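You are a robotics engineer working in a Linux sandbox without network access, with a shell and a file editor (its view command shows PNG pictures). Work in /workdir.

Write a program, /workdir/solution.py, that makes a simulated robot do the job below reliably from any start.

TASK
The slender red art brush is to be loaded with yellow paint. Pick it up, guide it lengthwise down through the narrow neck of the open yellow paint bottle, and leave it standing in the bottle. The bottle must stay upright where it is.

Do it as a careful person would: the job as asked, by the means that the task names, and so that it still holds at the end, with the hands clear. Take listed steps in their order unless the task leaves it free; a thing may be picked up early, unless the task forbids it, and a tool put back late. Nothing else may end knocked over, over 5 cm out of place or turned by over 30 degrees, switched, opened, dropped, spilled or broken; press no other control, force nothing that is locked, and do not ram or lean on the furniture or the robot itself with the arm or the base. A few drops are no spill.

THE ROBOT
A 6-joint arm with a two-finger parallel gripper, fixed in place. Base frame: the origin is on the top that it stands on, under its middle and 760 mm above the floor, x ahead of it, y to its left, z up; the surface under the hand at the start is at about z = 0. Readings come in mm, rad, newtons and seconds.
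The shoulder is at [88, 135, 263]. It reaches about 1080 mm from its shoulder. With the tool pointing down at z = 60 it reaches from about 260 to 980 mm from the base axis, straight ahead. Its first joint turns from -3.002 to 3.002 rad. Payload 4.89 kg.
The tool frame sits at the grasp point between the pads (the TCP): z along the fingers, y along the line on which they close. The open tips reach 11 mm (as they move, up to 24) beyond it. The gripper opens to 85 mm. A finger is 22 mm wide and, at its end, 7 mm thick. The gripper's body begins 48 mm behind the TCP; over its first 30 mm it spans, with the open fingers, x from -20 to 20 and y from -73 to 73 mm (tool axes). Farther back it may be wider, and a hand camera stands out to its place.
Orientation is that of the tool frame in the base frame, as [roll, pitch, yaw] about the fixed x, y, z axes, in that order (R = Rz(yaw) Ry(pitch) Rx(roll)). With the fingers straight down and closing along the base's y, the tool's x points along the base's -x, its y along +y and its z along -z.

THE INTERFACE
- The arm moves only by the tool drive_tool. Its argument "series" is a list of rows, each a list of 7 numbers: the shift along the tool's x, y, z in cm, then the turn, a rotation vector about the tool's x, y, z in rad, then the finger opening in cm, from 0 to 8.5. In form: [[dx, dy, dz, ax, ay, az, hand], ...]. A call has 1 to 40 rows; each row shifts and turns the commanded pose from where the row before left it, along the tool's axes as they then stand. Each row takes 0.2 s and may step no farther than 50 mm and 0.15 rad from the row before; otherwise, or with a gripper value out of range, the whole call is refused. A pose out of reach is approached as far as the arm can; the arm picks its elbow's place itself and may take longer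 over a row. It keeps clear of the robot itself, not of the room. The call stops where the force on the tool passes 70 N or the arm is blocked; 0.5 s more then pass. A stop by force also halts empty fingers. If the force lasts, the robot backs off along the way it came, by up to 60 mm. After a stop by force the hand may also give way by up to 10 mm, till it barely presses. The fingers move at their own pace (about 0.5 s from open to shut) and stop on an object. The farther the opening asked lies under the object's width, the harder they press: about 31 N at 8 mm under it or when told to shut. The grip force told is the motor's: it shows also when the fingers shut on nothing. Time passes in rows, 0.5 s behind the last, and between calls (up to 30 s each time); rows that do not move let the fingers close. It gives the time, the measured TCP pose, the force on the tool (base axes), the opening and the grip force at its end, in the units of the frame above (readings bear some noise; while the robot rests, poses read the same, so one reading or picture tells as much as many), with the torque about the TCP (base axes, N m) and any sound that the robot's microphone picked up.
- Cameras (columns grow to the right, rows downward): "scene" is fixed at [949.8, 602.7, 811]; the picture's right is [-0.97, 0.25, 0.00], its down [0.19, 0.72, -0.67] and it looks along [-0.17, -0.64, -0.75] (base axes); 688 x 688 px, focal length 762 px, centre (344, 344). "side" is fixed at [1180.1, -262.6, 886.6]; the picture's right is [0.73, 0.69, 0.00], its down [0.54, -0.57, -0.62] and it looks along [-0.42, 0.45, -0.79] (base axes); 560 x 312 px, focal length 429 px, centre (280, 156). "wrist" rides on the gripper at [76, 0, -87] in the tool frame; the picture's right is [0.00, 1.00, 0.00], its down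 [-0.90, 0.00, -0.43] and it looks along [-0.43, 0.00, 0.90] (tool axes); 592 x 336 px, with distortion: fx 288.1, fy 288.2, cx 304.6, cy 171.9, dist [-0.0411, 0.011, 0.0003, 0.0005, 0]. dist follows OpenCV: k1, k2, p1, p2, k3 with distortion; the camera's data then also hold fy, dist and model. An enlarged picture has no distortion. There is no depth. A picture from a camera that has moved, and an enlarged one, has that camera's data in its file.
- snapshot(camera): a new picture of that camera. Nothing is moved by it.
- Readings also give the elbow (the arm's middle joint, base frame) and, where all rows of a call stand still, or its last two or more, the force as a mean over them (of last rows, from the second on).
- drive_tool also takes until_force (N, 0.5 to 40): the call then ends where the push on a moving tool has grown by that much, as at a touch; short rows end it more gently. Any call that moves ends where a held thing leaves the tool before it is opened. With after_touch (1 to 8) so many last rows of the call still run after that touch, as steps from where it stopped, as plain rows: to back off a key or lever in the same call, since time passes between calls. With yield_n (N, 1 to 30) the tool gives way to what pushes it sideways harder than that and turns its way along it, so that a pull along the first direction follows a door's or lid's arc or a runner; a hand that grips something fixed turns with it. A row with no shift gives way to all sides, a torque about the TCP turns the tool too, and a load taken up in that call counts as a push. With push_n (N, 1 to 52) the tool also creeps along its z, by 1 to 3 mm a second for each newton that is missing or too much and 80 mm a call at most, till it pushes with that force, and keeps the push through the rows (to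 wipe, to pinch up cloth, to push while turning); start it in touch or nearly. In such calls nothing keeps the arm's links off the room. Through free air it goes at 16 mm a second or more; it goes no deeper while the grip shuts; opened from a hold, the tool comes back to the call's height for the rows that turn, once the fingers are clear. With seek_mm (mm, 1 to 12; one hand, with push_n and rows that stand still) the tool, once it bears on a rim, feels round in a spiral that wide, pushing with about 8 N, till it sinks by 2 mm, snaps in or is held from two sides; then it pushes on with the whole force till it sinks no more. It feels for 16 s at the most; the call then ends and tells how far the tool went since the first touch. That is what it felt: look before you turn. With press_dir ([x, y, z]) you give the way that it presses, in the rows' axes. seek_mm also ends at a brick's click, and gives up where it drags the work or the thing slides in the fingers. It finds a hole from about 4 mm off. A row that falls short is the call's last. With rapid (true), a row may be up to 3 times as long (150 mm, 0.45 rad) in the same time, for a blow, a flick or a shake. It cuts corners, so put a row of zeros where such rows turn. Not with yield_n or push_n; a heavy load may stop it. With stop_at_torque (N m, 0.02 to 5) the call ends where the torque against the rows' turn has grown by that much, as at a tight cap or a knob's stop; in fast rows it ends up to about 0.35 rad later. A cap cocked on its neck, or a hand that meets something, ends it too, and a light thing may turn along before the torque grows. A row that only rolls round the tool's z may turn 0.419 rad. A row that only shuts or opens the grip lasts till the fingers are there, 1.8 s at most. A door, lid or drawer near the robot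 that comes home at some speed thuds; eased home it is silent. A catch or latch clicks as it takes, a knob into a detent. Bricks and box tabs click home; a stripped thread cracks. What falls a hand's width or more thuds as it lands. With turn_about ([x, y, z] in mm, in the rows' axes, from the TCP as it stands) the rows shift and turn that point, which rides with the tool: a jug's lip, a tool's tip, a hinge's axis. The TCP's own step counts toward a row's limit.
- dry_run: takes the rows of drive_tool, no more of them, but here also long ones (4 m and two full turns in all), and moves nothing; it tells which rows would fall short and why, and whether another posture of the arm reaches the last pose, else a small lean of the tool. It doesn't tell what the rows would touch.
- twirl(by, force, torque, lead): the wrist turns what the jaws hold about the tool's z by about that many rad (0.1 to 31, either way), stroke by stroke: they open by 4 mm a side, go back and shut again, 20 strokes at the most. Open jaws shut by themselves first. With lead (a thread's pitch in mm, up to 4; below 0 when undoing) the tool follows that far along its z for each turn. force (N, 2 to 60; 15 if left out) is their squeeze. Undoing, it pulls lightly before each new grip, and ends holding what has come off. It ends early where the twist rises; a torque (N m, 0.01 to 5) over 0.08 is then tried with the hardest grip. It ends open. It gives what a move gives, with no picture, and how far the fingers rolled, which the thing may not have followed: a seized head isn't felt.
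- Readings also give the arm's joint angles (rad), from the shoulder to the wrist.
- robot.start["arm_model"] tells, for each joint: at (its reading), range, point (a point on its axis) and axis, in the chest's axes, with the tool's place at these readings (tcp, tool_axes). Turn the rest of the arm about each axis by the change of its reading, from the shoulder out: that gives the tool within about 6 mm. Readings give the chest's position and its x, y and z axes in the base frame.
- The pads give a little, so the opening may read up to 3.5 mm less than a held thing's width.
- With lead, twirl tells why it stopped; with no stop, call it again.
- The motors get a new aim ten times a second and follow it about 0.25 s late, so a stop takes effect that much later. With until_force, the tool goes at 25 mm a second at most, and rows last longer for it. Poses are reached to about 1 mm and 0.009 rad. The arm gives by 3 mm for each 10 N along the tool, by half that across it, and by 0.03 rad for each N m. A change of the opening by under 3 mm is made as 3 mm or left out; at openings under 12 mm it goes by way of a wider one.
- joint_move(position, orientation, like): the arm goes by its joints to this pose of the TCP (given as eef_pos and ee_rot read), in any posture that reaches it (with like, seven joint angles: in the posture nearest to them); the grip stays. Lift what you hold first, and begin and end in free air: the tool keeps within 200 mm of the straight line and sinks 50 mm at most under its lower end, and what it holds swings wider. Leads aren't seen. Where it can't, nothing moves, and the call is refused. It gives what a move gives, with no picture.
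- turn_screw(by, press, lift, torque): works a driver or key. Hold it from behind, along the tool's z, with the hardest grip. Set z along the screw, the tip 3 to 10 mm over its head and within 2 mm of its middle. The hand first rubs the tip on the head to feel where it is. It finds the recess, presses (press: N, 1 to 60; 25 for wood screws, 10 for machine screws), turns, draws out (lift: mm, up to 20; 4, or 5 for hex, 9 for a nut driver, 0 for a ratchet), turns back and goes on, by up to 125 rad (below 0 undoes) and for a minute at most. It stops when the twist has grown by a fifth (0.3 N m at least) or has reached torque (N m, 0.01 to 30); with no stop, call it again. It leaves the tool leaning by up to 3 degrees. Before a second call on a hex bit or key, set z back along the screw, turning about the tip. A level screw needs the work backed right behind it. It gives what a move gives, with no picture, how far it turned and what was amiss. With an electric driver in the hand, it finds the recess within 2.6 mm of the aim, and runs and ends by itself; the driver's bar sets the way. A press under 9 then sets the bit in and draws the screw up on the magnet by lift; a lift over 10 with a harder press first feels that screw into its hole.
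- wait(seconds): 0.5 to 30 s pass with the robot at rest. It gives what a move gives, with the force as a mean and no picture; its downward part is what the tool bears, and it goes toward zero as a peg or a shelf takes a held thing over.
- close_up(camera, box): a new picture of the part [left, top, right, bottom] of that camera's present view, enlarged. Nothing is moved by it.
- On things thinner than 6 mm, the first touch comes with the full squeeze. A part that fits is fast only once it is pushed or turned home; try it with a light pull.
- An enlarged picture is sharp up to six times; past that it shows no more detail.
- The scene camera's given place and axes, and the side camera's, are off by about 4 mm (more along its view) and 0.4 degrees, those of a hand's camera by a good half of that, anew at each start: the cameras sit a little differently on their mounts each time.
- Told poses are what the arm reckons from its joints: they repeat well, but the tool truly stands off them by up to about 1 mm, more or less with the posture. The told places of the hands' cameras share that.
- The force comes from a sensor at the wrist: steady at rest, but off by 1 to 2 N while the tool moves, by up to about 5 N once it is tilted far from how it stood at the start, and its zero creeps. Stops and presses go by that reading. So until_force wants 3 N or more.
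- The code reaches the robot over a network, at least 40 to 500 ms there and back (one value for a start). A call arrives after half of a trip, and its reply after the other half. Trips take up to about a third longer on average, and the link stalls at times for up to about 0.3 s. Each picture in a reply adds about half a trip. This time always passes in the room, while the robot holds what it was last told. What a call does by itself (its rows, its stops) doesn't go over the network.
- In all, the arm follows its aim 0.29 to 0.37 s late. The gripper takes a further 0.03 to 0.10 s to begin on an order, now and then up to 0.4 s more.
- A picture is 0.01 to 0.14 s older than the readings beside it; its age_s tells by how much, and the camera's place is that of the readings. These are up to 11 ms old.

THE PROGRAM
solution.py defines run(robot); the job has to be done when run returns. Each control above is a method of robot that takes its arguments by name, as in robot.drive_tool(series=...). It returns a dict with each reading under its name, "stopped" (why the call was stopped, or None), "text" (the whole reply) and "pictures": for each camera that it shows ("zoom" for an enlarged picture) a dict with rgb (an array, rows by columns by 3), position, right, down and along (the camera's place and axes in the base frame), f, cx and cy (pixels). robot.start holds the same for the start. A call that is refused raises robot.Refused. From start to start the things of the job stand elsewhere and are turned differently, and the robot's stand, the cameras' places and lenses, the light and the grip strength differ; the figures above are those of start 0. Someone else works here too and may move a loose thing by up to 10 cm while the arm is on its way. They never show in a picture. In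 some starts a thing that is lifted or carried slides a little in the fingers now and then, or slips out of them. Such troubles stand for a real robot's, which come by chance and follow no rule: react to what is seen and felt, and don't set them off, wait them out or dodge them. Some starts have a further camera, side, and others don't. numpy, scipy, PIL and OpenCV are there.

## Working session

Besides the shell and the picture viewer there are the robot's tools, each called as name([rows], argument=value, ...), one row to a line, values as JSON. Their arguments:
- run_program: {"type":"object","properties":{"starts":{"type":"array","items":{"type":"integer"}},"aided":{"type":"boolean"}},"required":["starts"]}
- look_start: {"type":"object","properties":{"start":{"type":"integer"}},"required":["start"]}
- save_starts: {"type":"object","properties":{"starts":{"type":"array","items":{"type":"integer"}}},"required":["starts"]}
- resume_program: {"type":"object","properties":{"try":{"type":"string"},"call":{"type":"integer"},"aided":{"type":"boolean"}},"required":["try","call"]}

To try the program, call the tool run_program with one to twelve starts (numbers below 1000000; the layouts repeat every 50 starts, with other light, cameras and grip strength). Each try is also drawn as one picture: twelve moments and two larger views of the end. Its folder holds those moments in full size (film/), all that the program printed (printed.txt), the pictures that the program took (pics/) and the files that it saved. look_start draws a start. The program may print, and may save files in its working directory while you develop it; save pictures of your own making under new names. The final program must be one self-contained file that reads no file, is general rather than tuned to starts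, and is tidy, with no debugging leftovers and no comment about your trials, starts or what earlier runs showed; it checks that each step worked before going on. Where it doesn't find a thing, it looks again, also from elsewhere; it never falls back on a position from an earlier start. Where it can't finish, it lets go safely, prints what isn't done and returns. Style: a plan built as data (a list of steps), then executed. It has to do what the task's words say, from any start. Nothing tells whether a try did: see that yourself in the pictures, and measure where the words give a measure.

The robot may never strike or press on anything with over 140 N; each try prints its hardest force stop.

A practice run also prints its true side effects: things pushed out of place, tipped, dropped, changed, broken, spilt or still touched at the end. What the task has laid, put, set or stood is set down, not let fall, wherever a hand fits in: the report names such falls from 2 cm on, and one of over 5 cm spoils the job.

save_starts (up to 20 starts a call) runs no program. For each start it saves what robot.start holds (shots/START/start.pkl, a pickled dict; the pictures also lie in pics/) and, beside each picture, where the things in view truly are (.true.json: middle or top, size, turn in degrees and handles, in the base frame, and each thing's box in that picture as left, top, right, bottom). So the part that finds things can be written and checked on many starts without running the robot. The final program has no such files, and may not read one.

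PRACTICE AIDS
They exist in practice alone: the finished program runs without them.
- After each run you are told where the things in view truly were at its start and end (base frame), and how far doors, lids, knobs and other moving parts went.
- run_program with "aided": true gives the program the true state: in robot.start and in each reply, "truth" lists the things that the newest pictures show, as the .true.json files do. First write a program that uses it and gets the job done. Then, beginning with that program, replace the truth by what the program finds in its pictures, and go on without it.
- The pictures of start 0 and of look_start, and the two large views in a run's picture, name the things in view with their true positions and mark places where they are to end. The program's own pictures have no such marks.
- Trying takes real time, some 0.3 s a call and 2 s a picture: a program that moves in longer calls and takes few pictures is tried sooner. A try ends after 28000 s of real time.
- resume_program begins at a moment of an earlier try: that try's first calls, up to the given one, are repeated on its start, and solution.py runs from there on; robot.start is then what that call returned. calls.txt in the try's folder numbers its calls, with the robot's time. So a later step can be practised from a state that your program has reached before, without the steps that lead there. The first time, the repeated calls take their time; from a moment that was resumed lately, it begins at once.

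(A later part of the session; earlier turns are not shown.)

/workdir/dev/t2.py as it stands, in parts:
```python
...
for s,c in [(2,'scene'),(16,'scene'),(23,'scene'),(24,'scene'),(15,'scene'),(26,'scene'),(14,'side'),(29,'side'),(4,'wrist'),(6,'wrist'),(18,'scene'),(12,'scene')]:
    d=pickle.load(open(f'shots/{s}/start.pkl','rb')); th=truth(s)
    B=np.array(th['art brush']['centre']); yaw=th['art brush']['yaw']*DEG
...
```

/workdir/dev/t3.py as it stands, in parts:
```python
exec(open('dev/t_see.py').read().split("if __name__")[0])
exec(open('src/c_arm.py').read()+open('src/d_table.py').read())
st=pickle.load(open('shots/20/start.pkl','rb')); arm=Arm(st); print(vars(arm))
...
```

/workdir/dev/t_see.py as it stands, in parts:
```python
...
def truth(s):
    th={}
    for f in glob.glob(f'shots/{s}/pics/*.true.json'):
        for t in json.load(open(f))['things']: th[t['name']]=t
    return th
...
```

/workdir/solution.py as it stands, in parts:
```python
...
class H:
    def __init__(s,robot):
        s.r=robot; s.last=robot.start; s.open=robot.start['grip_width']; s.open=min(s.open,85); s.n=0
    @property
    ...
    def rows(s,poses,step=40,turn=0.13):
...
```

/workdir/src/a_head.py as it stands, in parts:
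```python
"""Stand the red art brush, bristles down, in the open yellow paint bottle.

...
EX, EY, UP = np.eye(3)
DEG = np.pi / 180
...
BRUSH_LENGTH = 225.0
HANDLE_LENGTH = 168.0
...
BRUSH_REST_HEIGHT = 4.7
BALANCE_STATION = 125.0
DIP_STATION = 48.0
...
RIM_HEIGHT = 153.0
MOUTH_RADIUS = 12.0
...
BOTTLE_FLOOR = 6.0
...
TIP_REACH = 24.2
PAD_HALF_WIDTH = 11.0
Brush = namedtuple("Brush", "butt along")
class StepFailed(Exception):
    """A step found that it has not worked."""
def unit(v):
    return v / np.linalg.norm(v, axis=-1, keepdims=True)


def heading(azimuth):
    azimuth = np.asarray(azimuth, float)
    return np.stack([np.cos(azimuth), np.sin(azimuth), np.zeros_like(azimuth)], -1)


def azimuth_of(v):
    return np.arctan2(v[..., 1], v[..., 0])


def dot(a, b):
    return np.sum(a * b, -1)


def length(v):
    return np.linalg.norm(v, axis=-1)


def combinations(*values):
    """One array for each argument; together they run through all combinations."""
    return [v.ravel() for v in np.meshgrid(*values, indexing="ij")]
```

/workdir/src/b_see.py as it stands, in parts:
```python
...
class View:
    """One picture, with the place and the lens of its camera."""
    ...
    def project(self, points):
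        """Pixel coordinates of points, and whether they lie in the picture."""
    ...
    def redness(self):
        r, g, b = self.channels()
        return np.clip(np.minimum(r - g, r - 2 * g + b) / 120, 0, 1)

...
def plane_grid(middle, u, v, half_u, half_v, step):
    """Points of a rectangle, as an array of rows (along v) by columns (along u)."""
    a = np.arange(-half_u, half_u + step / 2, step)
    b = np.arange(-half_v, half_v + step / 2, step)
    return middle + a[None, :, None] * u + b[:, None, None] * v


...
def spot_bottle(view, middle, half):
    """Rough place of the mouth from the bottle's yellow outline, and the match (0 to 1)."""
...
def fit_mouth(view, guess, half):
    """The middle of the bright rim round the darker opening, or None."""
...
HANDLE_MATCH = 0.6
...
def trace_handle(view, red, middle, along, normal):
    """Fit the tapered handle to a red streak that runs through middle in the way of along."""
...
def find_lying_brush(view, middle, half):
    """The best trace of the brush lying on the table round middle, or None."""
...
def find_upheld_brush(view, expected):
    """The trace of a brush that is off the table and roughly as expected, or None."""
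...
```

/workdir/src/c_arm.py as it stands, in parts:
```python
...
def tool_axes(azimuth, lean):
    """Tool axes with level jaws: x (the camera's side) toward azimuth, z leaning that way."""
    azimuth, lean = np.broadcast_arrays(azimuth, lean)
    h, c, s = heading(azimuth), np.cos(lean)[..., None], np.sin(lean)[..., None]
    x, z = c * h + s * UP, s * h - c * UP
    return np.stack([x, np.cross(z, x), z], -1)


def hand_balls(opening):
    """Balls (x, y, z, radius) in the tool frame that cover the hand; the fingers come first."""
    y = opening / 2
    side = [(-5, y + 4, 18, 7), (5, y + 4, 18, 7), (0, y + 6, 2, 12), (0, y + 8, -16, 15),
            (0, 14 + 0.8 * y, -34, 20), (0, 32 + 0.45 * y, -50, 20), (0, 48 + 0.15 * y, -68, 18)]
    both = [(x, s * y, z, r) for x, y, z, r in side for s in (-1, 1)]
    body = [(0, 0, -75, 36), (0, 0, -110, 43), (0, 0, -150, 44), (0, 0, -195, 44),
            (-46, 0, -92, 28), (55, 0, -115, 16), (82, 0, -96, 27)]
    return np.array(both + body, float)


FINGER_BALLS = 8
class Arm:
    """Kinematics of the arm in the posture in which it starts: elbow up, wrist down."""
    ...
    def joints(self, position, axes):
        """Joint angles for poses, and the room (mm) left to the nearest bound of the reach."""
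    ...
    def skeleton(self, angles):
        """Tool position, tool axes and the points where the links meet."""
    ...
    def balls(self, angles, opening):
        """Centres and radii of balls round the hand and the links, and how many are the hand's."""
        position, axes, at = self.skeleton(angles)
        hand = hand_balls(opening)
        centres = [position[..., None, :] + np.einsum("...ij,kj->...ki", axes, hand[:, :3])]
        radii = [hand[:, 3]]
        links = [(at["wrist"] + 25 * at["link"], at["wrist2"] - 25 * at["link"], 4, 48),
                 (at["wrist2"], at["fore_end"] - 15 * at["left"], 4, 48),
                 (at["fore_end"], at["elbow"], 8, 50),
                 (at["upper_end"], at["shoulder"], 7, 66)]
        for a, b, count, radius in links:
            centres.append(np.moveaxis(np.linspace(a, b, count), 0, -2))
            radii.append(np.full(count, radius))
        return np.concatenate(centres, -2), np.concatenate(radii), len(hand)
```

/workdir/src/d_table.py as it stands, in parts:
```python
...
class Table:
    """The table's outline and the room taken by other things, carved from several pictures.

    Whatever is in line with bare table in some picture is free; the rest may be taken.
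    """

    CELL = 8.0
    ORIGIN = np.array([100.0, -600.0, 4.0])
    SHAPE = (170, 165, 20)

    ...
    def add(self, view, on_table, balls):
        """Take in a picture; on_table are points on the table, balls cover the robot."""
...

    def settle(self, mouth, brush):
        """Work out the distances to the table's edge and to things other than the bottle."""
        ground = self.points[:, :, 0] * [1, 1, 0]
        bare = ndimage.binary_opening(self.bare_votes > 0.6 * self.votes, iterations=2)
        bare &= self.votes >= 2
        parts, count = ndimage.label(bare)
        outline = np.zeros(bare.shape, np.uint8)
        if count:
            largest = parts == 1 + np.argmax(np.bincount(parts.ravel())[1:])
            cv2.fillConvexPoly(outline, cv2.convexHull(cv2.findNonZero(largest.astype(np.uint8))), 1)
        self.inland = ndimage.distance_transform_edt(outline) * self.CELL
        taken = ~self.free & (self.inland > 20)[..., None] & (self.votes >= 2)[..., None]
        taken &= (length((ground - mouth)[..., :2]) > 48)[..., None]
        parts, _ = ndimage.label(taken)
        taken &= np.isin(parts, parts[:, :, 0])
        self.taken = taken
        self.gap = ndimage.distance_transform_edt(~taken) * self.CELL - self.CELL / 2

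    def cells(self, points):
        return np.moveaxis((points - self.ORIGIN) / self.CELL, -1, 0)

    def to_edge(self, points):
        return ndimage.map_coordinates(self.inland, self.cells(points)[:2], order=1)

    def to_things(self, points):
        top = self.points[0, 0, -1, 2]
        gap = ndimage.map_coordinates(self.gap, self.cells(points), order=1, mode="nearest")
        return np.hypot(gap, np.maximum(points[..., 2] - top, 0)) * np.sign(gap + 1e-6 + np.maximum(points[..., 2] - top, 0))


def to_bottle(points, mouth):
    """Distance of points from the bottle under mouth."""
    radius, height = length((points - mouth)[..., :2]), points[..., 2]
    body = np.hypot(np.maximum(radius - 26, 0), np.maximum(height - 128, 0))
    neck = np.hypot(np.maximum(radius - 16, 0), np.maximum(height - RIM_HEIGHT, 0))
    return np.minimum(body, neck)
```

View /workdir/pics/a.png

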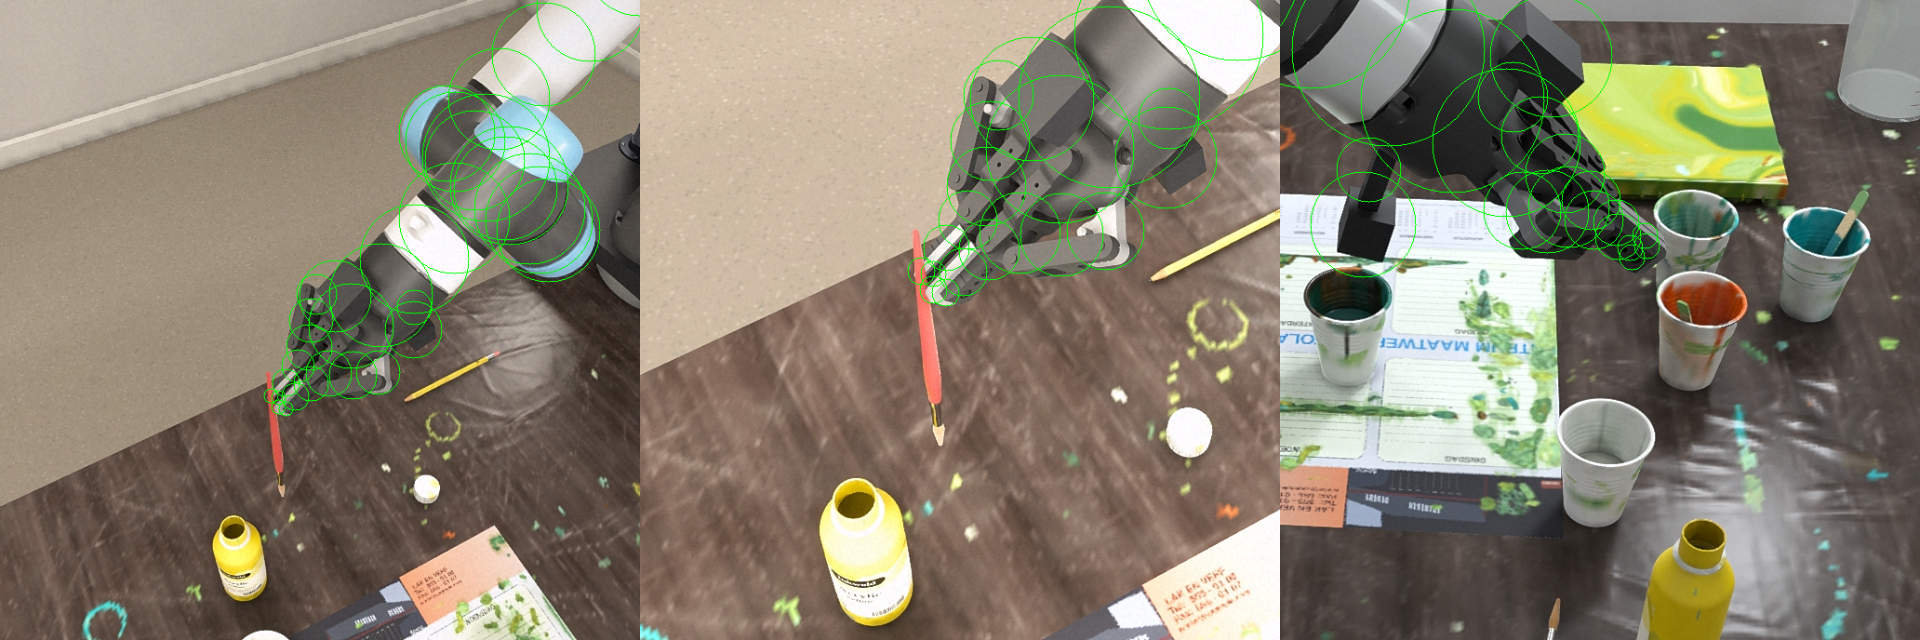

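```bash
cd /workdir; python3 - <<'E'
s=open('src/c_arm.py').read()
s=s.replace('''at["fore_end"] - 15 * at["left"], 4, 48),''','''at["fore_end"] - 25 * at["left"], 5, 50),''')
s=s.replace("(0, 0, -150, 44), (0, 0, -195, 44),","(0, 0, -150, 44), (0, 0, -195, 44), (0, 0, -255, 46),\n           ")
s=s.replace("\n           \n            (-46","\n            (-46")
open('src/c_arm.py','w').write(s)
s=open('src/d_table.py').read()
s=s.replace('''        top = self.points[0, 0, -1, 2]
        gap = ndimage.map_coordinates(self.gap, self.cells(points), order=1, mode="nearest")
        return np.hypot(gap, np.maximum(points[..., 2] - top, 0)) * np.sign(gap + 1e-6 + np.maximum(points[..., 2] - top, 0))
''','''        gap = ndimage.map_coordinates(self.gap, self.cells(points), order=1, mode="nearest")
        return np.hypot(np.maximum(gap, 0), np.maximum(points[..., 2] - self.points[0, 0, -1, 2], 0))
''').replace("def settle(self, mouth, brush):","def settle(self, mouth):")
open('src/d_table.py','w').write(s)
E
cat > src/e_plan.py <<'E'

# ---------------------------------------------------------------- choosing poses and ways

Grip = namedtuple("Grip", "station skew flip lean opening")
APPROACH = 110.0
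HOVER = 24.0


def brush_points(brush, count=16):
    stations = np.linspace(0, BRUSH_LENGTH, count)[:, None]
    return brush.butt[..., None, :] + stations * brush.along[..., None, :]


def in_base(held, position, axes):
    """A brush given in the tool frame, as it is in the base frame."""
    return Brush(position + axes @ held.butt, axes @ held.along)


def grasp_pose(brush, grip):
    """The pose in which the fingers stand on the table on both sides of the brush."""
    azimuth = azimuth_of(brush.along) + grip.skew + grip.flip
    axes = tool_axes(azimuth, grip.lean)
    corner = -PAD_HALF_WIDTH * np.clip(grip.lean / (30 * DEG), -1, 1)
    ahead = corner * np.cos(grip.lean) + TIP_REACH * np.sin(grip.lean)
    height = TIP_REACH * np.cos(grip.lean) + PAD_HALF_WIDTH * np.abs(np.sin(grip.lean))
    place = (brush.butt + np.asarray(grip.station)[..., None] * brush.along) * [1, 1, 0]
    return place - ahead[..., None] * heading(azimuth) + height[..., None] * UP, axes


def swung(brush, grip, share=1.0):
    """The brush as it lies when the closing fingers have turned it into line with them."""
    station = np.asarray(grip.station)[..., None]
    along = heading(azimuth_of(brush.along) + share * grip.skew)
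    return Brush(brush.butt + station * (brush.along - along), along)


def held_by(grip):
    """Where a grip is expected to hold the brush, in the tool frame."""
    lying = Brush(BRUSH_REST_HEIGHT * UP, EX)
    position, axes = grasp_pose(lying, grip._replace(skew=0.0))
    return Brush((lying.butt - position) @ axes, lying.along @ axes)


def hanging_pose(held, azimuth, tip):
    """The pose that hangs the brush upright with its tip at a point, the hand toward azimuth."""
    axes = tool_axes(azimuth, np.arctan2(held.along[2], held.along[0]) - np.pi / 2)
    axes = Rotation.from_rotvec(np.cross(axes @ held.along, -UP)).as_matrix() @ axes
    return tip - axes @ (held.butt + BRUSH_LENGTH * held.along), axes


def sighting_tip(mouth, azimuth, side):
    """Where the brush hangs beside the bottle while the hand camera looks at the mouth."""
    return mouth + 85 * heading(azimuth) + 40 * side * heading(azimuth + np.pi / 2) - 25 * UP


def straight(start, goal, count):
    """Poses along a straight line, without the first."""
    share = np.linspace(0, 1, count + 1)[1:, None]
    turn = Rotation.from_matrix(goal[1] @ start[1].T).as_rotvec()
    return start[0] + share * (goal[0] - start[0]), Rotation.from_rotvec(share * turn).as_matrix() @ start[1]


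def dislike(distance, scale):
    return np.exp(-np.clip(distance, -3 * scale, 30 * scale) / scale)


class Planner:
    """Chooses poses that are within reach and clear of the table, the things and the arm."""

    def __init__(self, arm):
        self.arm = arm
        self.table = None
        self.mouth = None

    def to_obstacles(self, points):
        if self.table is None:
            return points[..., 2] - RIM_HEIGHT - 20
        return np.minimum(self.table.to_things(points), to_bottle(points, self.mouth) - 6)

    def judge(self, position, axes, opening, held=None):
        """The room left in the reach and the smallest gap to anything, for each pose."""
        angles, room = self.arm.joints(position, axes)
        centres, radii, hand = self.arm.balls(angles, opening)
        gaps = [self.to_obstacles(centres) - radii,
                (centres[..., 2] - radii - 6)[..., FINGER_BALLS:],
                length(centres - [0, 0, 100])[..., :hand] - radii[:hand] - 230]
        near_links = length(centres[..., :hand - 5, None, :] - centres[..., None, -13:, :])
        gaps.append((near_links - radii[:hand - 5, None] - radii[-13:]).min(-1) - 10)
        if held is not None:
            gaps.append(self.to_obstacles(brush_points(in_base(held, position, axes))) - 5)
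        return room, np.concatenate(gaps, -1).min(-1)

    def worst(self, poses, opening, held=None):
        return np.min([self.judge(*pose, opening, held) for pose in poses], 0)

    def grip_cost(self, brush, grips):
        """How awkward it is to come down on the brush with each grip; inf where it cannot be done."""
        position, axes = grasp_pose(brush, grips)
        room, gap = self.worst([(position + h * UP, axes) for h in (0, 30, 70, APPROACH)],
                               np.max(grips.opening))
        for share in (0.5, 1.0):
            swing = to_bottle(brush_points(swung(brush, grips, share)), self.mouth).min(-1) - 12
            gap = np.minimum(gap, np.where(grips.skew == 0, np.inf, swing))
        cost = 2 * dislike(room, 15) + 2 * dislike(gap, 10) + (grips.skew / (20 * DEG)) ** 2
        return np.where((room > 4) & (gap > 0), cost, np.inf)

    def dipping_grip(self, brush, eyes):
        """A grip at the end of the handle with which the brush can be dipped, or None."""
        skew, lean = combinations(np.array([0, -7, 7, -14, 14]) * DEG, np.array([40, 45, 35, 30]) * DEG)
        cost = self.grip_cost(brush, Grip(DIP_STATION, skew, 0.0, lean, 24.0))
        cost += ((lean - 40 * DEG) / (15 * DEG)) ** 2
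        for i in np.argsort(cost)[:np.isfinite(cost).sum()]:
            grip = Grip(DIP_STATION, skew[i], 0.0, lean[i], 24.0)
            if self.dipping_sides(held_by(grip), eyes):
                return grip
        return None

    def shifting_grips(self, brush):
        """Grips near the balance point for laying the brush down elsewhere, the best first."""
        station, skew, flip, lean = combinations(
            np.arange(50.0, 165.0, 14.0), np.arange(-56, 57, 7) * DEG, [0, np.pi], np.arange(-24, 49, 8) * DEG)
        opening = np.round(24 + 24 * np.abs(np.tan(skew)))
        cost = np.zeros(len(station))
        for width in np.unique(opening):
            at = opening == width
            cost[at] = self.grip_cost(brush, Grip(station[at], skew[at], flip[at], lean[at], width))
        cost += ((station - BALANCE_STATION) / 60) ** 2 + (lean / (45 * DEG)) ** 2 + (lean < -20 * DEG)
        return [Grip(station[i], skew[i], flip[i], lean[i], opening[i])
                for i in np.argsort(cost)[:min(np.isfinite(cost).sum(), 12)]]

    def resting_place(self, grip, near):
        """A free place where a grip can lay the brush and a dipping grip can take it, or None."""
        x, y, azimuth = combinations(np.arange(400.0, 1000.0, 25.0), np.arange(-400.0, 401.0, 25.0),
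                                     np.arange(-180, 180, 15) * DEG)
        along = heading(azimuth)
        middle = np.stack([x, y, np.full(len(x), BRUSH_REST_HEIGHT)], -1)
        points = brush_points(Brush(middle - BRUSH_LENGTH / 2 * along, along), 10)
        space = np.minimum(self.to_obstacles(points), self.table.to_edge(points) - 25).min(-1)
        fit = space > 12
        places = Brush(points[fit, 0], along[fit])
        if not fit.any():
            return None
        cost = 3 * dislike(space[fit], 25) + length(middle[fit] - near) / 300
        for taking in (grip._replace(skew=0.0, opening=24.0), Grip(DIP_STATION, 0.0, 0.0, 40 * DEG, 24.0)):
            position, axes = grasp_pose(places, taking)
            room, gap = self.worst([(position + h * UP, axes) for h in (0, APPROACH)], 24.0)
            cost += np.where((room > 10) & (gap > 5), 2 * dislike(room, 30) + 2 * dislike(gap, 20), np.inf)
        best = np.argmin(cost)
        return Brush(places.butt[best], places.along[best]) if np.isfinite(cost[best]) else None

    def hidden(self, pose, opening, eye, points):
        """Whether the robot in each pose comes between an eye and any of some points."""
        centres, radii, _ = self.arm.balls(self.arm.joints(*pose)[0], opening)
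        sight = (np.asarray(points) - eye)[..., None, :, :]
        centres = (centres - eye)[..., :, None, :]
        share = np.clip(dot(centres, sight) / dot(sight, sight), 0, 1)
        return (length(centres - share[..., None] * sight) < radii[:, None] + 4).any((-1, -2))

    def dipping_sides(self, held, eyes, angles=None):
        """Sides (azimuth, hand) from which the brush can be dipped under a fixed camera's eye."""
        azimuth, side = combinations(np.arange(-180, 180, 5) * DEG, [-1, 1])
        bottom = self.mouth * [1, 1, 0] + (BOTTLE_FLOOR + 6) * UP
        hover = hanging_pose(held, azimuth, self.mouth + HOVER * UP)
        sighting = hanging_pose(held, azimuth, sighting_tip(self.mouth, azimuth, side[:, None]))
        deep = hanging_pose(held, azimuth, bottom + 25 * UP)
        room, gap = np.minimum(self.worst([(hover[0] + 20 * UP, hover[1]), deep], 6.0),
                               self.judge(*sighting, 6.0, held))
        room = np.minimum(room, self.arm.joints(*hanging_pose(held, azimuth, bottom))[1])
        watched = self.mouth + np.array([0, HOVER + 60, HOVER + 120])[:, None] * UP
        view = np.zeros(len(azimuth))
        for eye, worth in eyes:
            crossing = np.abs(np.sin(azimuth - azimuth_of(eye - self.mouth)))
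            clear = ~self.hidden(hover, 6.0, eye, watched) & ~self.hidden(sighting, 6.0, eye, watched[:1])
            view = np.maximum(view, worth * crossing * clear)
        cost = 4 * (1 - view) ** 2 + 2 * dislike(room, 15) + dislike(gap, 15)
        if angles is not None:
            cost += 0.1 * np.abs(self.arm.joints(*hover)[0] - angles).sum(-1)
        cost[(room < 4) | (gap < 0)] = np.inf
        return [(azimuth[i], side[i]) for i in np.argsort(cost)[:np.isfinite(cost).sum()]]

    def looking_pose(self, target, mount, angles, avoid):
        """A pose from which the hand camera looks down on target, unlike the places in avoid."""
        azimuth, lean, distance = combinations(np.arange(-180, 180, 15) * DEG,
                                               np.arange(-45, 31, 15) * DEG, [330.0, 400.0, 480.0])
        axes = tool_axes(azimuth, lean)
        sight = axes @ [-np.sin(13 * DEG), 0, np.cos(13 * DEG)]
        eye = target - (distance - target[2] / 2)[:, None] * sight
        position = eye - axes @ mount
        room, gap = self.judge(position, axes, 85.0)
        cost = 3 * (1 + sight[:, 2]) + distance / 400 + dislike(room, 15) + dislike(gap, 15)
        cost += 0.1 * np.abs(self.arm.joints(position, axes)[0] - angles).sum(-1)
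        for place in avoid:
            cost += 3 * dislike(length(eye - place), 100)
        cost[(room < 8) | (gap < 5) | (position[:, 2] < RIM_HEIGHT + 70)] = np.inf
        best = np.argmin(cost)
        return (position[best], axes[best]) if np.isfinite(cost[best]) else None

    def way(self, start, goal, opening, held):
        """Poses from start to goal: up, across by the joints and down; None if nothing is clear."""
        ends = self.worst([start, goal], opening, held)
        best, best_cost = None, np.inf
        for height, pull in product((70, 130, 200, 270, 340, 410), (0, 40, 110)):
            corners = []
            for position, axes in (start, goal):
                raised = position + max(height - position[2], 0) * UP
                if self.arm.joints(raised, axes)[1] < 15:
                    raised = raised - pull * unit(position * [1, 1, 0])
                corners.append((raised, axes))
            first, last = (self.arm.joints(*corner)[0] for corner in corners)
            across = self.arm.skeleton(np.linspace(first, last, 41)[1:])[:2]
            legs = [straight(start, corners[0], 12), across, straight(corners[1], goal, 12)]
            position, axes = (np.concatenate(part) for part in zip(*legs))
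            room, gap = self.judge(position, axes, opening, held)
            steps = length(np.diff(position, axis=0, prepend=[start[0]])) + 1
            cost = steps @ (1 + 30 * dislike(gap, 15))
            if held is not None:
                points = brush_points(in_base(held, position, axes), 3)
                if points[12:-12, :, 2].min() < 25:
                    continue
                cost += 3 * steps @ dislike(self.table.to_edge(points[:, 1]), 40)
            if room.min() > min(ends[0], 3) - 1 and gap.min() > min(ends[1], 0) - 2 and cost < best_cost:
                best, best_cost = (position, axes), cost
        return best

E
cat > src/f_aim.py <<'E'

# ---------------------------------------------------------------- aiming

Sight = namedtuple("Sight", "camera eye point pose")


def fit_aim(expected, pinch, mouth_sights, line_sights, ferrule_sights):
    """The held brush (tool frame), the mouth and the worst misfit in units of its spread.

    Each camera's mounting error is fitted as well, so that it drops out of the offset between
    brush and mouth.  The brush is known to run through the point pinch between the pads.
    """
    cameras = sorted({s.camera for s in mouth_sights + line_sights})
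    frame = np.array([expected.along, EY, np.cross(expected.along, EY)])
    station = dot(pinch - expected.butt, expected.along)
    spreads = [15.0, 0.5, 2.0, 2 * DEG, 10 * DEG, 40.0, 40.0, 1.0]
    for camera in cameras:
        spreads += [2.0] * 3 + [0.25 * DEG] * 3 if camera == "wrist" else [4.5] * 3 + [0.45 * DEG] * 3

    def unpack(scaled):
        x = scaled * spreads
        along = unit(np.r_[1, x[3:5]] @ frame)
        butt = pinch + x[1:3] @ frame[1:] + (x[0] - station) * along
        return Brush(butt, along), mouth_sights[-1].point + x[5:8], dict(zip(cameras, x[8:].reshape(-1, 2, 3)))

    def misfits(scaled):
        held, mouth, errors = unpack(scaled)

        def ray(sight):
            shift, turn = errors[sight.camera] @ sight.pose[1].T if sight.camera == "wrist" else errors[sight.camera]
            way = unit(sight.point - sight.eye)
            return sight.eye + shift, unit(way + np.cross(turn, way))

        out = [scaled]
        for sight in mouth_sights:
            eye, way = ray(sight)
            out.append(np.cross(mouth - eye, way) / 0.6)
        for sight in line_sights:
            (eye, way), brush = ray(sight), in_base(held, *sight.pose)
            out.append([dot(brush.butt - eye, unit(np.cross(way, brush.along))) / 0.5])
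        for sight in ferrule_sights:
            (eye, way), brush = ray(sight), in_base(held, *sight.pose)
            lengthwise = unit(brush.along - dot(brush.along, way) * way)
            out.append([dot(brush.butt + HANDLE_LENGTH * brush.along - eye, lengthwise) / 2.0])
        return np.concatenate(out)

    fit = optimize.least_squares(misfits, np.zeros(len(spreads)))
    held, mouth, _ = unpack(fit.x)
    return held, mouth, np.abs(fit.fun[5:]).max()

E
cat > src/g_job.py <<'E'

# ---------------------------------------------------------------- the robot

class Hand:
    """Moves the tool and takes pictures."""

    def __init__(self, robot):
        self.robot = robot
        self.reading = robot.start
        self.opening = min(robot.start["grip_width"], 85.0)
        self.first_views = {name: View(name, p) for name, p in robot.start["pictures"].items()}
        self.fixed = [name for name in ("scene", "side") if name in self.first_views]
        self.mount = (self.first_views["wrist"].eye - self.pose[0]) @ self.pose[1]

    @property
    def pose(self):
        return (np.array(self.reading["eef_pos"], float),
                Rotation.from_euler("xyz", self.reading["ee_rot"]).as_matrix())

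    @property
    def width(self):
        return self.reading["grip_width"]

    def follow(self, positions, axes, step=35.0, **options):
        """Go through poses in rows of at most step mm; tells why it stopped, or None."""
        positions, axes = np.r_[[self.pose[0]], positions], Rotation.from_matrix(np.r_[[self.pose[1]], axes])
        turns = (axes[:-1].inv() * axes[1:]).as_rotvec()
        effort = np.maximum(length(np.diff(positions, axis=0)) / step, length(turns) / 0.12)
        marks = np.r_[0, np.cumsum(effort + 1e-6)]
        shares = np.interp(np.linspace(0, marks[-1], int(marks[-1]) + 2)[1:], marks, range(len(marks)))
        index = np.minimum(shares.astype(int), len(turns) - 1)
        part = (shares - index)[:, None]
        targets = positions[index] + part * (positions[index + 1] - positions[index])
        facings = (axes[index] * Rotation.from_rotvec(part * turns[index])).as_matrix()
        for first in range(0, len(targets), 40):
            (here, facing), rows = self.pose, []
            for target, new_facing in zip(targets[first:first + 40], facings[first:first + 40]):
                turn = Rotation.from_matrix(facing.T @ new_facing).as_rotvec()
                rows.append([*map(float, (target - here) @ facing / 10), *map(float, turn), self.opening / 10])
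                here, facing = target, new_facing
            self.reading = self.robot.drive_tool(series=rows, **options)
            if self.reading["stopped"]:
                return self.reading["stopped"]
        return None

    def line(self, pose, step=25.0, **options):
        return self.follow([pose[0]], [pose[1]], step, **options)

    def shift(self, offset, step=25.0, **options):
        return self.line((self.pose[0] + offset, self.pose[1]), step, **options)

    def set_opening(self, opening):
        self.opening = float(opening)
        self.reading = self.robot.drive_tool(series=[[0, 0, 0, 0, 0, 0, self.opening / 10]] * 2)

    def snapshot(self, camera):
        return View(camera, self.robot.snapshot(camera=camera)["pictures"][camera])

    def close_up(self, whole, points, margin):
        """An enlarged new picture of what whole shows within margin mm of points, or None."""
        pixels, inside = whole.project(points)
        if not np.any(inside):
            return None
        pad = margin * whole.focal[0] / length(np.mean(points, 0) - whole.eye)
        box = np.clip([pixels.min(0) - pad, pixels.max(0) + pad], 0, whole.size)
        reply = self.robot.close_up(camera=whole.camera, box=[int(c) for c in box.ravel()])
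        return View(whole.camera, reply["pictures"]["zoom"])


# ---------------------------------------------------------------- the job

WORK_MIDDLE = np.array([700.0, 0.0, 0.0])
SEARCH_PLACES = [(800, 0), (500, 50), (1050, 50), (750, 300), (750, -300), (450, 350), (450, -300)]


class Job:
    def __init__(self, robot):
        self.hand = Hand(robot)
        self.arm = Arm(robot.start)
        self.planner = Planner(self.arm)
        self.table = Table()
        self.unmapped = [(view, self.robot_balls()) for view in self.hand.first_views.values()]
        self.mouth = None
        self.mouth_by_camera = {}
        self.mouth_sights = []
        self.brush = None
        self.grip = None
        self.held = None
        self.side = None
        self.poor_sides = []
        self.viewpoints = []
        self.in_bottle = False

    # ------------------------------------------------ helpers

    def angles(self):
        return self.arm.joints(*self.hand.pose)[0]

    def robot_balls(self):
        return self.arm.balls(self.angles(), self.hand.width)[:2]

    def eyes(self):
        """Places of the fixed cameras that have the mouth in their picture, with their worth."""
        views = [self.hand.first_views[name] for name in self.hand.fixed]
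        return [(view.eye, 1.0 if view.camera == "scene" else 0.8) for view in views
                if view.project(self.mouth + np.outer([0, HOVER + 110], UP))[1].all()]

    def set_mouth(self, mouth):
        self.mouth = self.planner.mouth = mouth

    def check_hold(self):
        if self.held is not None and self.hand.width < 1.8:
            self.held = None
            raise StepFailed("the brush has slipped out of the fingers")

    def check_move(self, stopped):
        self.check_hold()
        if stopped:
            raise StepFailed(f"a move was cut short ({stopped})")

    def travel(self, pose):
        way = self.planner.way(self.hand.pose, pose, self.hand.width, self.held)
        if way is None:
            raise StepFailed("there is no clear way for the arm")
        self.check_move(self.hand.follow(*way, step=40.0 if self.held is None else 28.0))

    def look_at(self, target):
        """A hand camera picture of a place, from somewhere that has not failed already."""
        pose = self.planner.looking_pose(target, self.hand.mount, self.angles(), self.viewpoints)
        if pose is None:
            return None
        self.travel(pose)
        view = self.hand.snapshot("wrist")
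        self.viewpoints.append(view.eye)
        self.unmapped.append((view, self.robot_balls()))
        return view

    def search_views(self):
        """New pictures of the table: by the fixed cameras, then by the hand from place to place."""
        for camera in self.hand.fixed:
            yield self.hand.snapshot(camera)
        for x, y in SEARCH_PLACES:
            view = self.look_at(np.array([x, y, 0.0]))
            if view is not None:
                yield view
                yield self.hand.snapshot(self.hand.fixed[0])

    def mouth_in(self, whole, guess, half):
        zoom = self.hand.close_up(whole, [guess], half + 18)
        return None if zoom is None else fit_mouth(zoom, guess, half)

    def bottle_in(self, view, middle, half):
        guess, match = spot_bottle(view, middle, half)
        return self.mouth_in(view, guess, 30.0) if match > 0.45 else None

    def watch_bottle(self):
        """Look at the mouth with each fixed camera that has it in sight; fails if it has moved."""
        sights = []
        for camera in self.hand.fixed:
            whole, before = self.hand.first_views[camera], self.mouth_by_camera.get(camera)
            if self.planner.hidden(self.hand.pose, self.hand.width, whole.eye, [self.mouth]):
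                continue
            seen = self.mouth_in(whole, self.mouth if before is None else before, 22.0)
            if seen is None:
                seen = self.bottle_in(self.hand.snapshot(camera), self.mouth, 160.0)
            if seen is None:
                continue
            moved = length(seen - self.mouth) > 25 if before is None else length(seen - before) > 3
            if moved:
                self.set_mouth(seen if before is None else self.mouth + seen - before)
                self.mouth_by_camera, self.mouth_sights = {camera: seen}, []
                raise StepFailed("the bottle has been moved")
            self.mouth_by_camera[camera] = seen
            sights.append(Sight(camera, whole.eye, seen, None))
        return sights

    def update_table(self):
        middle = (self.mouth + self.brush.butt + BALANCE_STATION * self.brush.along) / 2
        on_table = plane_grid(middle * [0.9, 0.9, 0], EX, EY, 300, 110, 10).reshape(-1, 3)
        for view, balls in self.unmapped:
            self.table.add(view, on_table, balls)
        self.unmapped = []
        self.table.settle(self.mouth)
        self.planner.table = self.table

    def recheck_brush(self):
        """Correct the brush's place by a hand camera picture; fails if it lies elsewhere."""
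        view, (butt, along) = self.hand.snapshot("wrist"), self.brush
        trace = trace_handle(view, view.redness(), butt + HANDLE_LENGTH / 2 * along, along, UP)
        if trace is None or trace.match < HANDLE_MATCH:
            raise StepFailed("the brush no longer lies where it was seen")
        pinch = butt + self.grip.station * along
        butt, along = trace.brush
        if trace.ferrule is not None:
            butt = trace.ferrule - HANDLE_LENGTH * along
        elif trace.seen[1] - trace.seen[0] < 150:
            butt = butt + (dot(pinch - butt, along) - self.grip.station) * along
        if length(butt + self.grip.station * along - pinch) > 12 or dot(along, self.brush.along) < np.cos(6 * DEG):
            raise StepFailed("the brush has been moved")
        self.brush = Brush(butt, along)

    def touch_table(self, pose):
        """Come down gently from just above a pose in which the fingers stand on the table."""
        touched = self.hand.line((pose[0] - 3 * UP, pose[1]), 1.0, until_force=3.0)
        if touched and self.hand.pose[0][2] > pose[0][2] + 3.5:
            return False
        self.hand.shift((0.4 if touched else pose[0][2] - self.hand.pose[0][2]) * UP)
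        return True

    def take(self, grip):
        """Come down on the brush, looking again on the way, then pinch and lift it."""
        self.grip = grip
        self.hand.opening = grip.opening
        position, axes = grasp_pose(self.brush, grip)
        self.travel((position + APPROACH * UP, axes))
        self.watch_bottle()
        for height in (45.0, 4.0):
            self.recheck_brush()
            position, axes = grasp_pose(self.brush, grip)
            self.check_move(self.hand.line((position + height * UP, axes), 15.0))
        self.recheck_brush()
        if not self.touch_table(grasp_pose(self.brush, grip)):
            raise StepFailed("the fingers came down on something")
        self.hand.set_opening(0)
        if not 2.5 < self.hand.width < 16:
            self.hand.set_opening(grip.opening)
            raise StepFailed("the fingers did not close on the brush")
        self.held = held_by(grip)
        self.check_move(self.hand.shift(45 * UP, 12.0))

    def lay_down(self):
        """Lay the held brush on a free part of the table and lift the hand off it."""
        place = self.planner.resting_place(self.grip, in_base(self.held, *self.hand.pose).butt + BALANCE_STATION * in_base(self.held, *self.hand.pose).along)
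        if place is None:
            raise StepFailed("there is no free place for the brush")
        position, axes = grasp_pose(place, self.grip._replace(skew=0.0))
        self.travel((position + 45 * UP, axes))
        self.check_move(self.hand.line((position + 5 * UP, axes), 12.0))
        self.touch_table((position, axes))
        self.held, self.brush = None, place
        self.hand.set_opening(24)
        self.hand.shift(70 * UP, 15.0)

    def measure_aim(self):
        """Fit the held brush and the mouth to new pictures; tells whether a fixed camera saw both."""
        pose = self.hand.pose
        expected = in_base(self.held, *pose)
        fixed_sights = self.watch_bottle()
        views = [self.hand.close_up(self.hand.first_views[sight.camera], brush_points(expected, 3), 35)
                 for sight in fixed_sights]
        lines, ferrules = [], []
        for view in filter(None, views + [self.hand.snapshot("wrist")]):
            trace = find_upheld_brush(view, expected)
            if trace is not None and trace.match > HANDLE_MATCH:
                butt, along = trace.brush
                lines += [Sight(view.camera, view.eye, butt + s * along, pose) for s in trace.seen]
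                if trace.ferrule is not None:
                    ferrules.append(Sight(view.camera, view.eye, trace.ferrule, pose))
        if not any(sight.camera == "wrist" for sight in lines):
            raise StepFailed("the hand camera does not see the brush between the fingers")
        nominal = held_by(self.grip)
        held, mouth, misfit = fit_aim(self.held, nominal.butt + self.grip.station * nominal.along,
                                      self.mouth_sights + fixed_sights, lines, ferrules)
        if misfit > 4.5:
            raise StepFailed("the cameras disagree about the brush and the mouth")
        self.held = held
        self.set_mouth(mouth)
        return len(lines) > 2

    def tip(self):
        brush = in_base(self.held, *self.hand.pose)
        return brush.butt + BRUSH_LENGTH * brush.along

    def over_mouth(self, height):
        """The pose that hangs the brush on the bottle's axis with its tip at a height."""
        return hanging_pose(self.held, self.side[0], self.mouth * [1, 1, 0] + height * UP)

    def off_axis(self):
        """How far the brush's line passes from the middle of the mouth."""
        brush = in_base(self.held, *self.hand.pose)
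        return length(np.cross(self.mouth - brush.butt, brush.along))

    def back_off(self):
        """After a failure: draw a held brush out of the bottle, or lift the empty hand."""
        height = self.hand.pose[0][2]
        if self.held is not None and self.in_bottle:
            self.hand.shift((RIM_HEIGHT + HOVER - self.tip()[2]) * UP, 10.0)
            self.in_bottle = False
        elif self.held is None and height < APPROACH:
            self.hand.shift((APPROACH - height + 20) * UP, 15.0)

    # ------------------------------------------------ steps

    def find_bottle(self):
        for view in self.search_views():
            mouth = self.bottle_in(view, WORK_MIDDLE, 620.0)
            if mouth is not None:
                self.set_mouth(mouth)
                self.mouth_by_camera = {} if view.camera == "wrist" else {view.camera: mouth}
                return
        raise StepFailed("no camera sees the open yellow bottle")

    def find_brush(self):
        if self.hand.opening < 85:
            self.hand.opening = 85.0
        self.viewpoints = []

        def guesses():
            if self.brush is not None:
                yield self.brush
            for view in self.search_views():
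                trace = find_lying_brush(view, WORK_MIDDLE, 620.0)
                if trace is not None:
                    yield trace.brush

        for guess in guesses():
            middle = guess.butt + BRUSH_LENGTH / 2 * guess.along
            view = self.look_at(middle)
            trace = view and find_lying_brush(view, middle, 240.0)
            if trace and trace.match > 0.75 and trace.seen[1] - trace.seen[0] > 145:
                self.brush = trace.brush
                return
        raise StepFailed("no camera sees the red brush on the table")

    def survey(self):
        self.viewpoints = []
        view = self.look_at(self.mouth)
        mouth = view and self.bottle_in(view, self.mouth, 160.0)
        if mouth is None:
            raise StepFailed("the hand camera does not see the bottle's mouth")
        if length(mouth - self.mouth) > 25:
            self.mouth_by_camera = {}
        self.set_mouth(mouth)
        self.update_table()

    def arrange_brush(self):
        if self.planner.dipping_grip(self.brush, self.eyes()):
            return
        middle = self.brush.butt + BALANCE_STATION * self.brush.along
        grips = (g for g in self.planner.shifting_grips(self.brush) if self.planner.resting_place(g, middle))
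        grip = next(grips, None)
        if grip is None:
            raise StepFailed("the brush cannot be reached where it lies")
        self.take(grip)
        self.lay_down()
        self.find_brush()

    def pick_up(self):
        grip = self.planner.dipping_grip(self.brush, self.eyes())
        if grip is None:
            raise StepFailed("the end of the handle cannot be reached")
        self.take(grip)

    def bring_to_bottle(self):
        sides = self.planner.dipping_sides(self.held, self.eyes(), self.angles())
        fresh = [s for s in sides if all(np.cos(s[0] - a) < np.cos(18 * DEG) for a in self.poor_sides)]
        if not sides:
            raise StepFailed("the brush cannot be held upright over the bottle")
        self.side = (fresh or sides)[0]
        self.travel(hanging_pose(self.held, self.side[0], sighting_tip(self.mouth, *self.side)))
        self.watch_bottle()
        view = self.hand.snapshot("wrist")
        seen = self.mouth_in(view, self.mouth, 25.0)
        if seen is None:
            self.poor_sides.append(self.side[0])
            raise StepFailed("the hand camera does not see the bottle's mouth")
        self.mouth_sights = [Sight("wrist", view.eye, seen, self.hand.pose)]
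        self.measure_aim()

    def aim(self):
        position, axes = self.over_mouth(RIM_HEIGHT + HOVER + 12)
        self.check_move(self.hand.line((np.r_[self.hand.pose[0][:2], position[2]], axes)))
        self.check_move(self.hand.line((position, axes)))
        for height in (HOVER, HOVER - 5, HOVER - 10):
            self.check_move(self.hand.line(self.over_mouth(RIM_HEIGHT + height), 10.0))
            if not self.measure_aim() and len(self.poor_sides) < 2:
                self.poor_sides.append(self.side[0])
                raise StepFailed("no fixed camera sees the brush over the mouth")
            if self.off_axis() < 3.0:
                return
        raise StepFailed("the brush does not settle over the mouth")

    def lower(self):
        self.in_bottle = True
        for height in (RIM_HEIGHT + 6, RIM_HEIGHT - 35, 70.0, BOTTLE_FLOOR + 12):
            self.check_move(self.hand.line(self.over_mouth(height), 5.0, until_force=4.0))
            if height == RIM_HEIGHT - 35:
                self.measure_aim()
            if self.off_axis() > 8:
                raise StepFailed("the brush is not in the middle of the neck")
        spare = self.hand.pose[0][2] - 26 - RIM_HEIGHT - 3
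        touched = self.hand.shift(-min(spare, 24) * UP, 1.5, until_force=3.0)
        self.check_hold()
        if not touched and self.tip()[2] > BOTTLE_FLOOR + 12:
            raise StepFailed("the bristles do not reach the bottom")

    def release(self):
        self.hand.set_opening(44)
        self.held = None
        self.check_move(self.hand.shift(90 * heading(self.side[0]) + 40 * UP, 15.0))

    def confirm(self):
        standing = Brush(self.mouth * [1, 1, 0] + (BOTTLE_FLOOR + BRUSH_LENGTH) * UP, -UP)
        for camera in ["wrist"] + self.hand.fixed:
            whole = self.hand.snapshot(camera)
            zoom = self.hand.close_up(whole, [standing.butt, self.mouth], 45)
            mouth = zoom and fit_mouth(zoom, self.mouth, 22.0)
            trace = zoom and find_upheld_brush(zoom, standing)
            if mouth is not None and trace is not None:
                butt, along = trace.brush
                if abs(dot(mouth - butt, unit(np.cross(along, butt - zoom.eye)))) < MOUTH_RADIUS:
                    return
        self.in_bottle = False
        raise StepFailed("the brush is not seen standing in the bottle")

    def clear_away(self):
        self.hand.shift(40 * heading(self.side[0]) + 100 * UP)

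    def give_up(self):
        """Let go without dropping anything, and lift the hand."""
        if self.held is not None:
            self.lay_down()


Step = namedtuple("Step", "name action retry")

PLAN = [
    Step("find the bottle", Job.find_bottle, "find the bottle"),
    Step("find the brush", Job.find_brush, "find the brush"),
    Step("survey the table", Job.survey, "find the bottle"),
    Step("lay the brush ready", Job.arrange_brush, "find the brush"),
    Step("pick up the brush", Job.pick_up, "find the brush"),
    Step("bring it to the bottle", Job.bring_to_bottle, "bring it to the bottle"),
    Step("aim at the mouth", Job.aim, "bring it to the bottle"),
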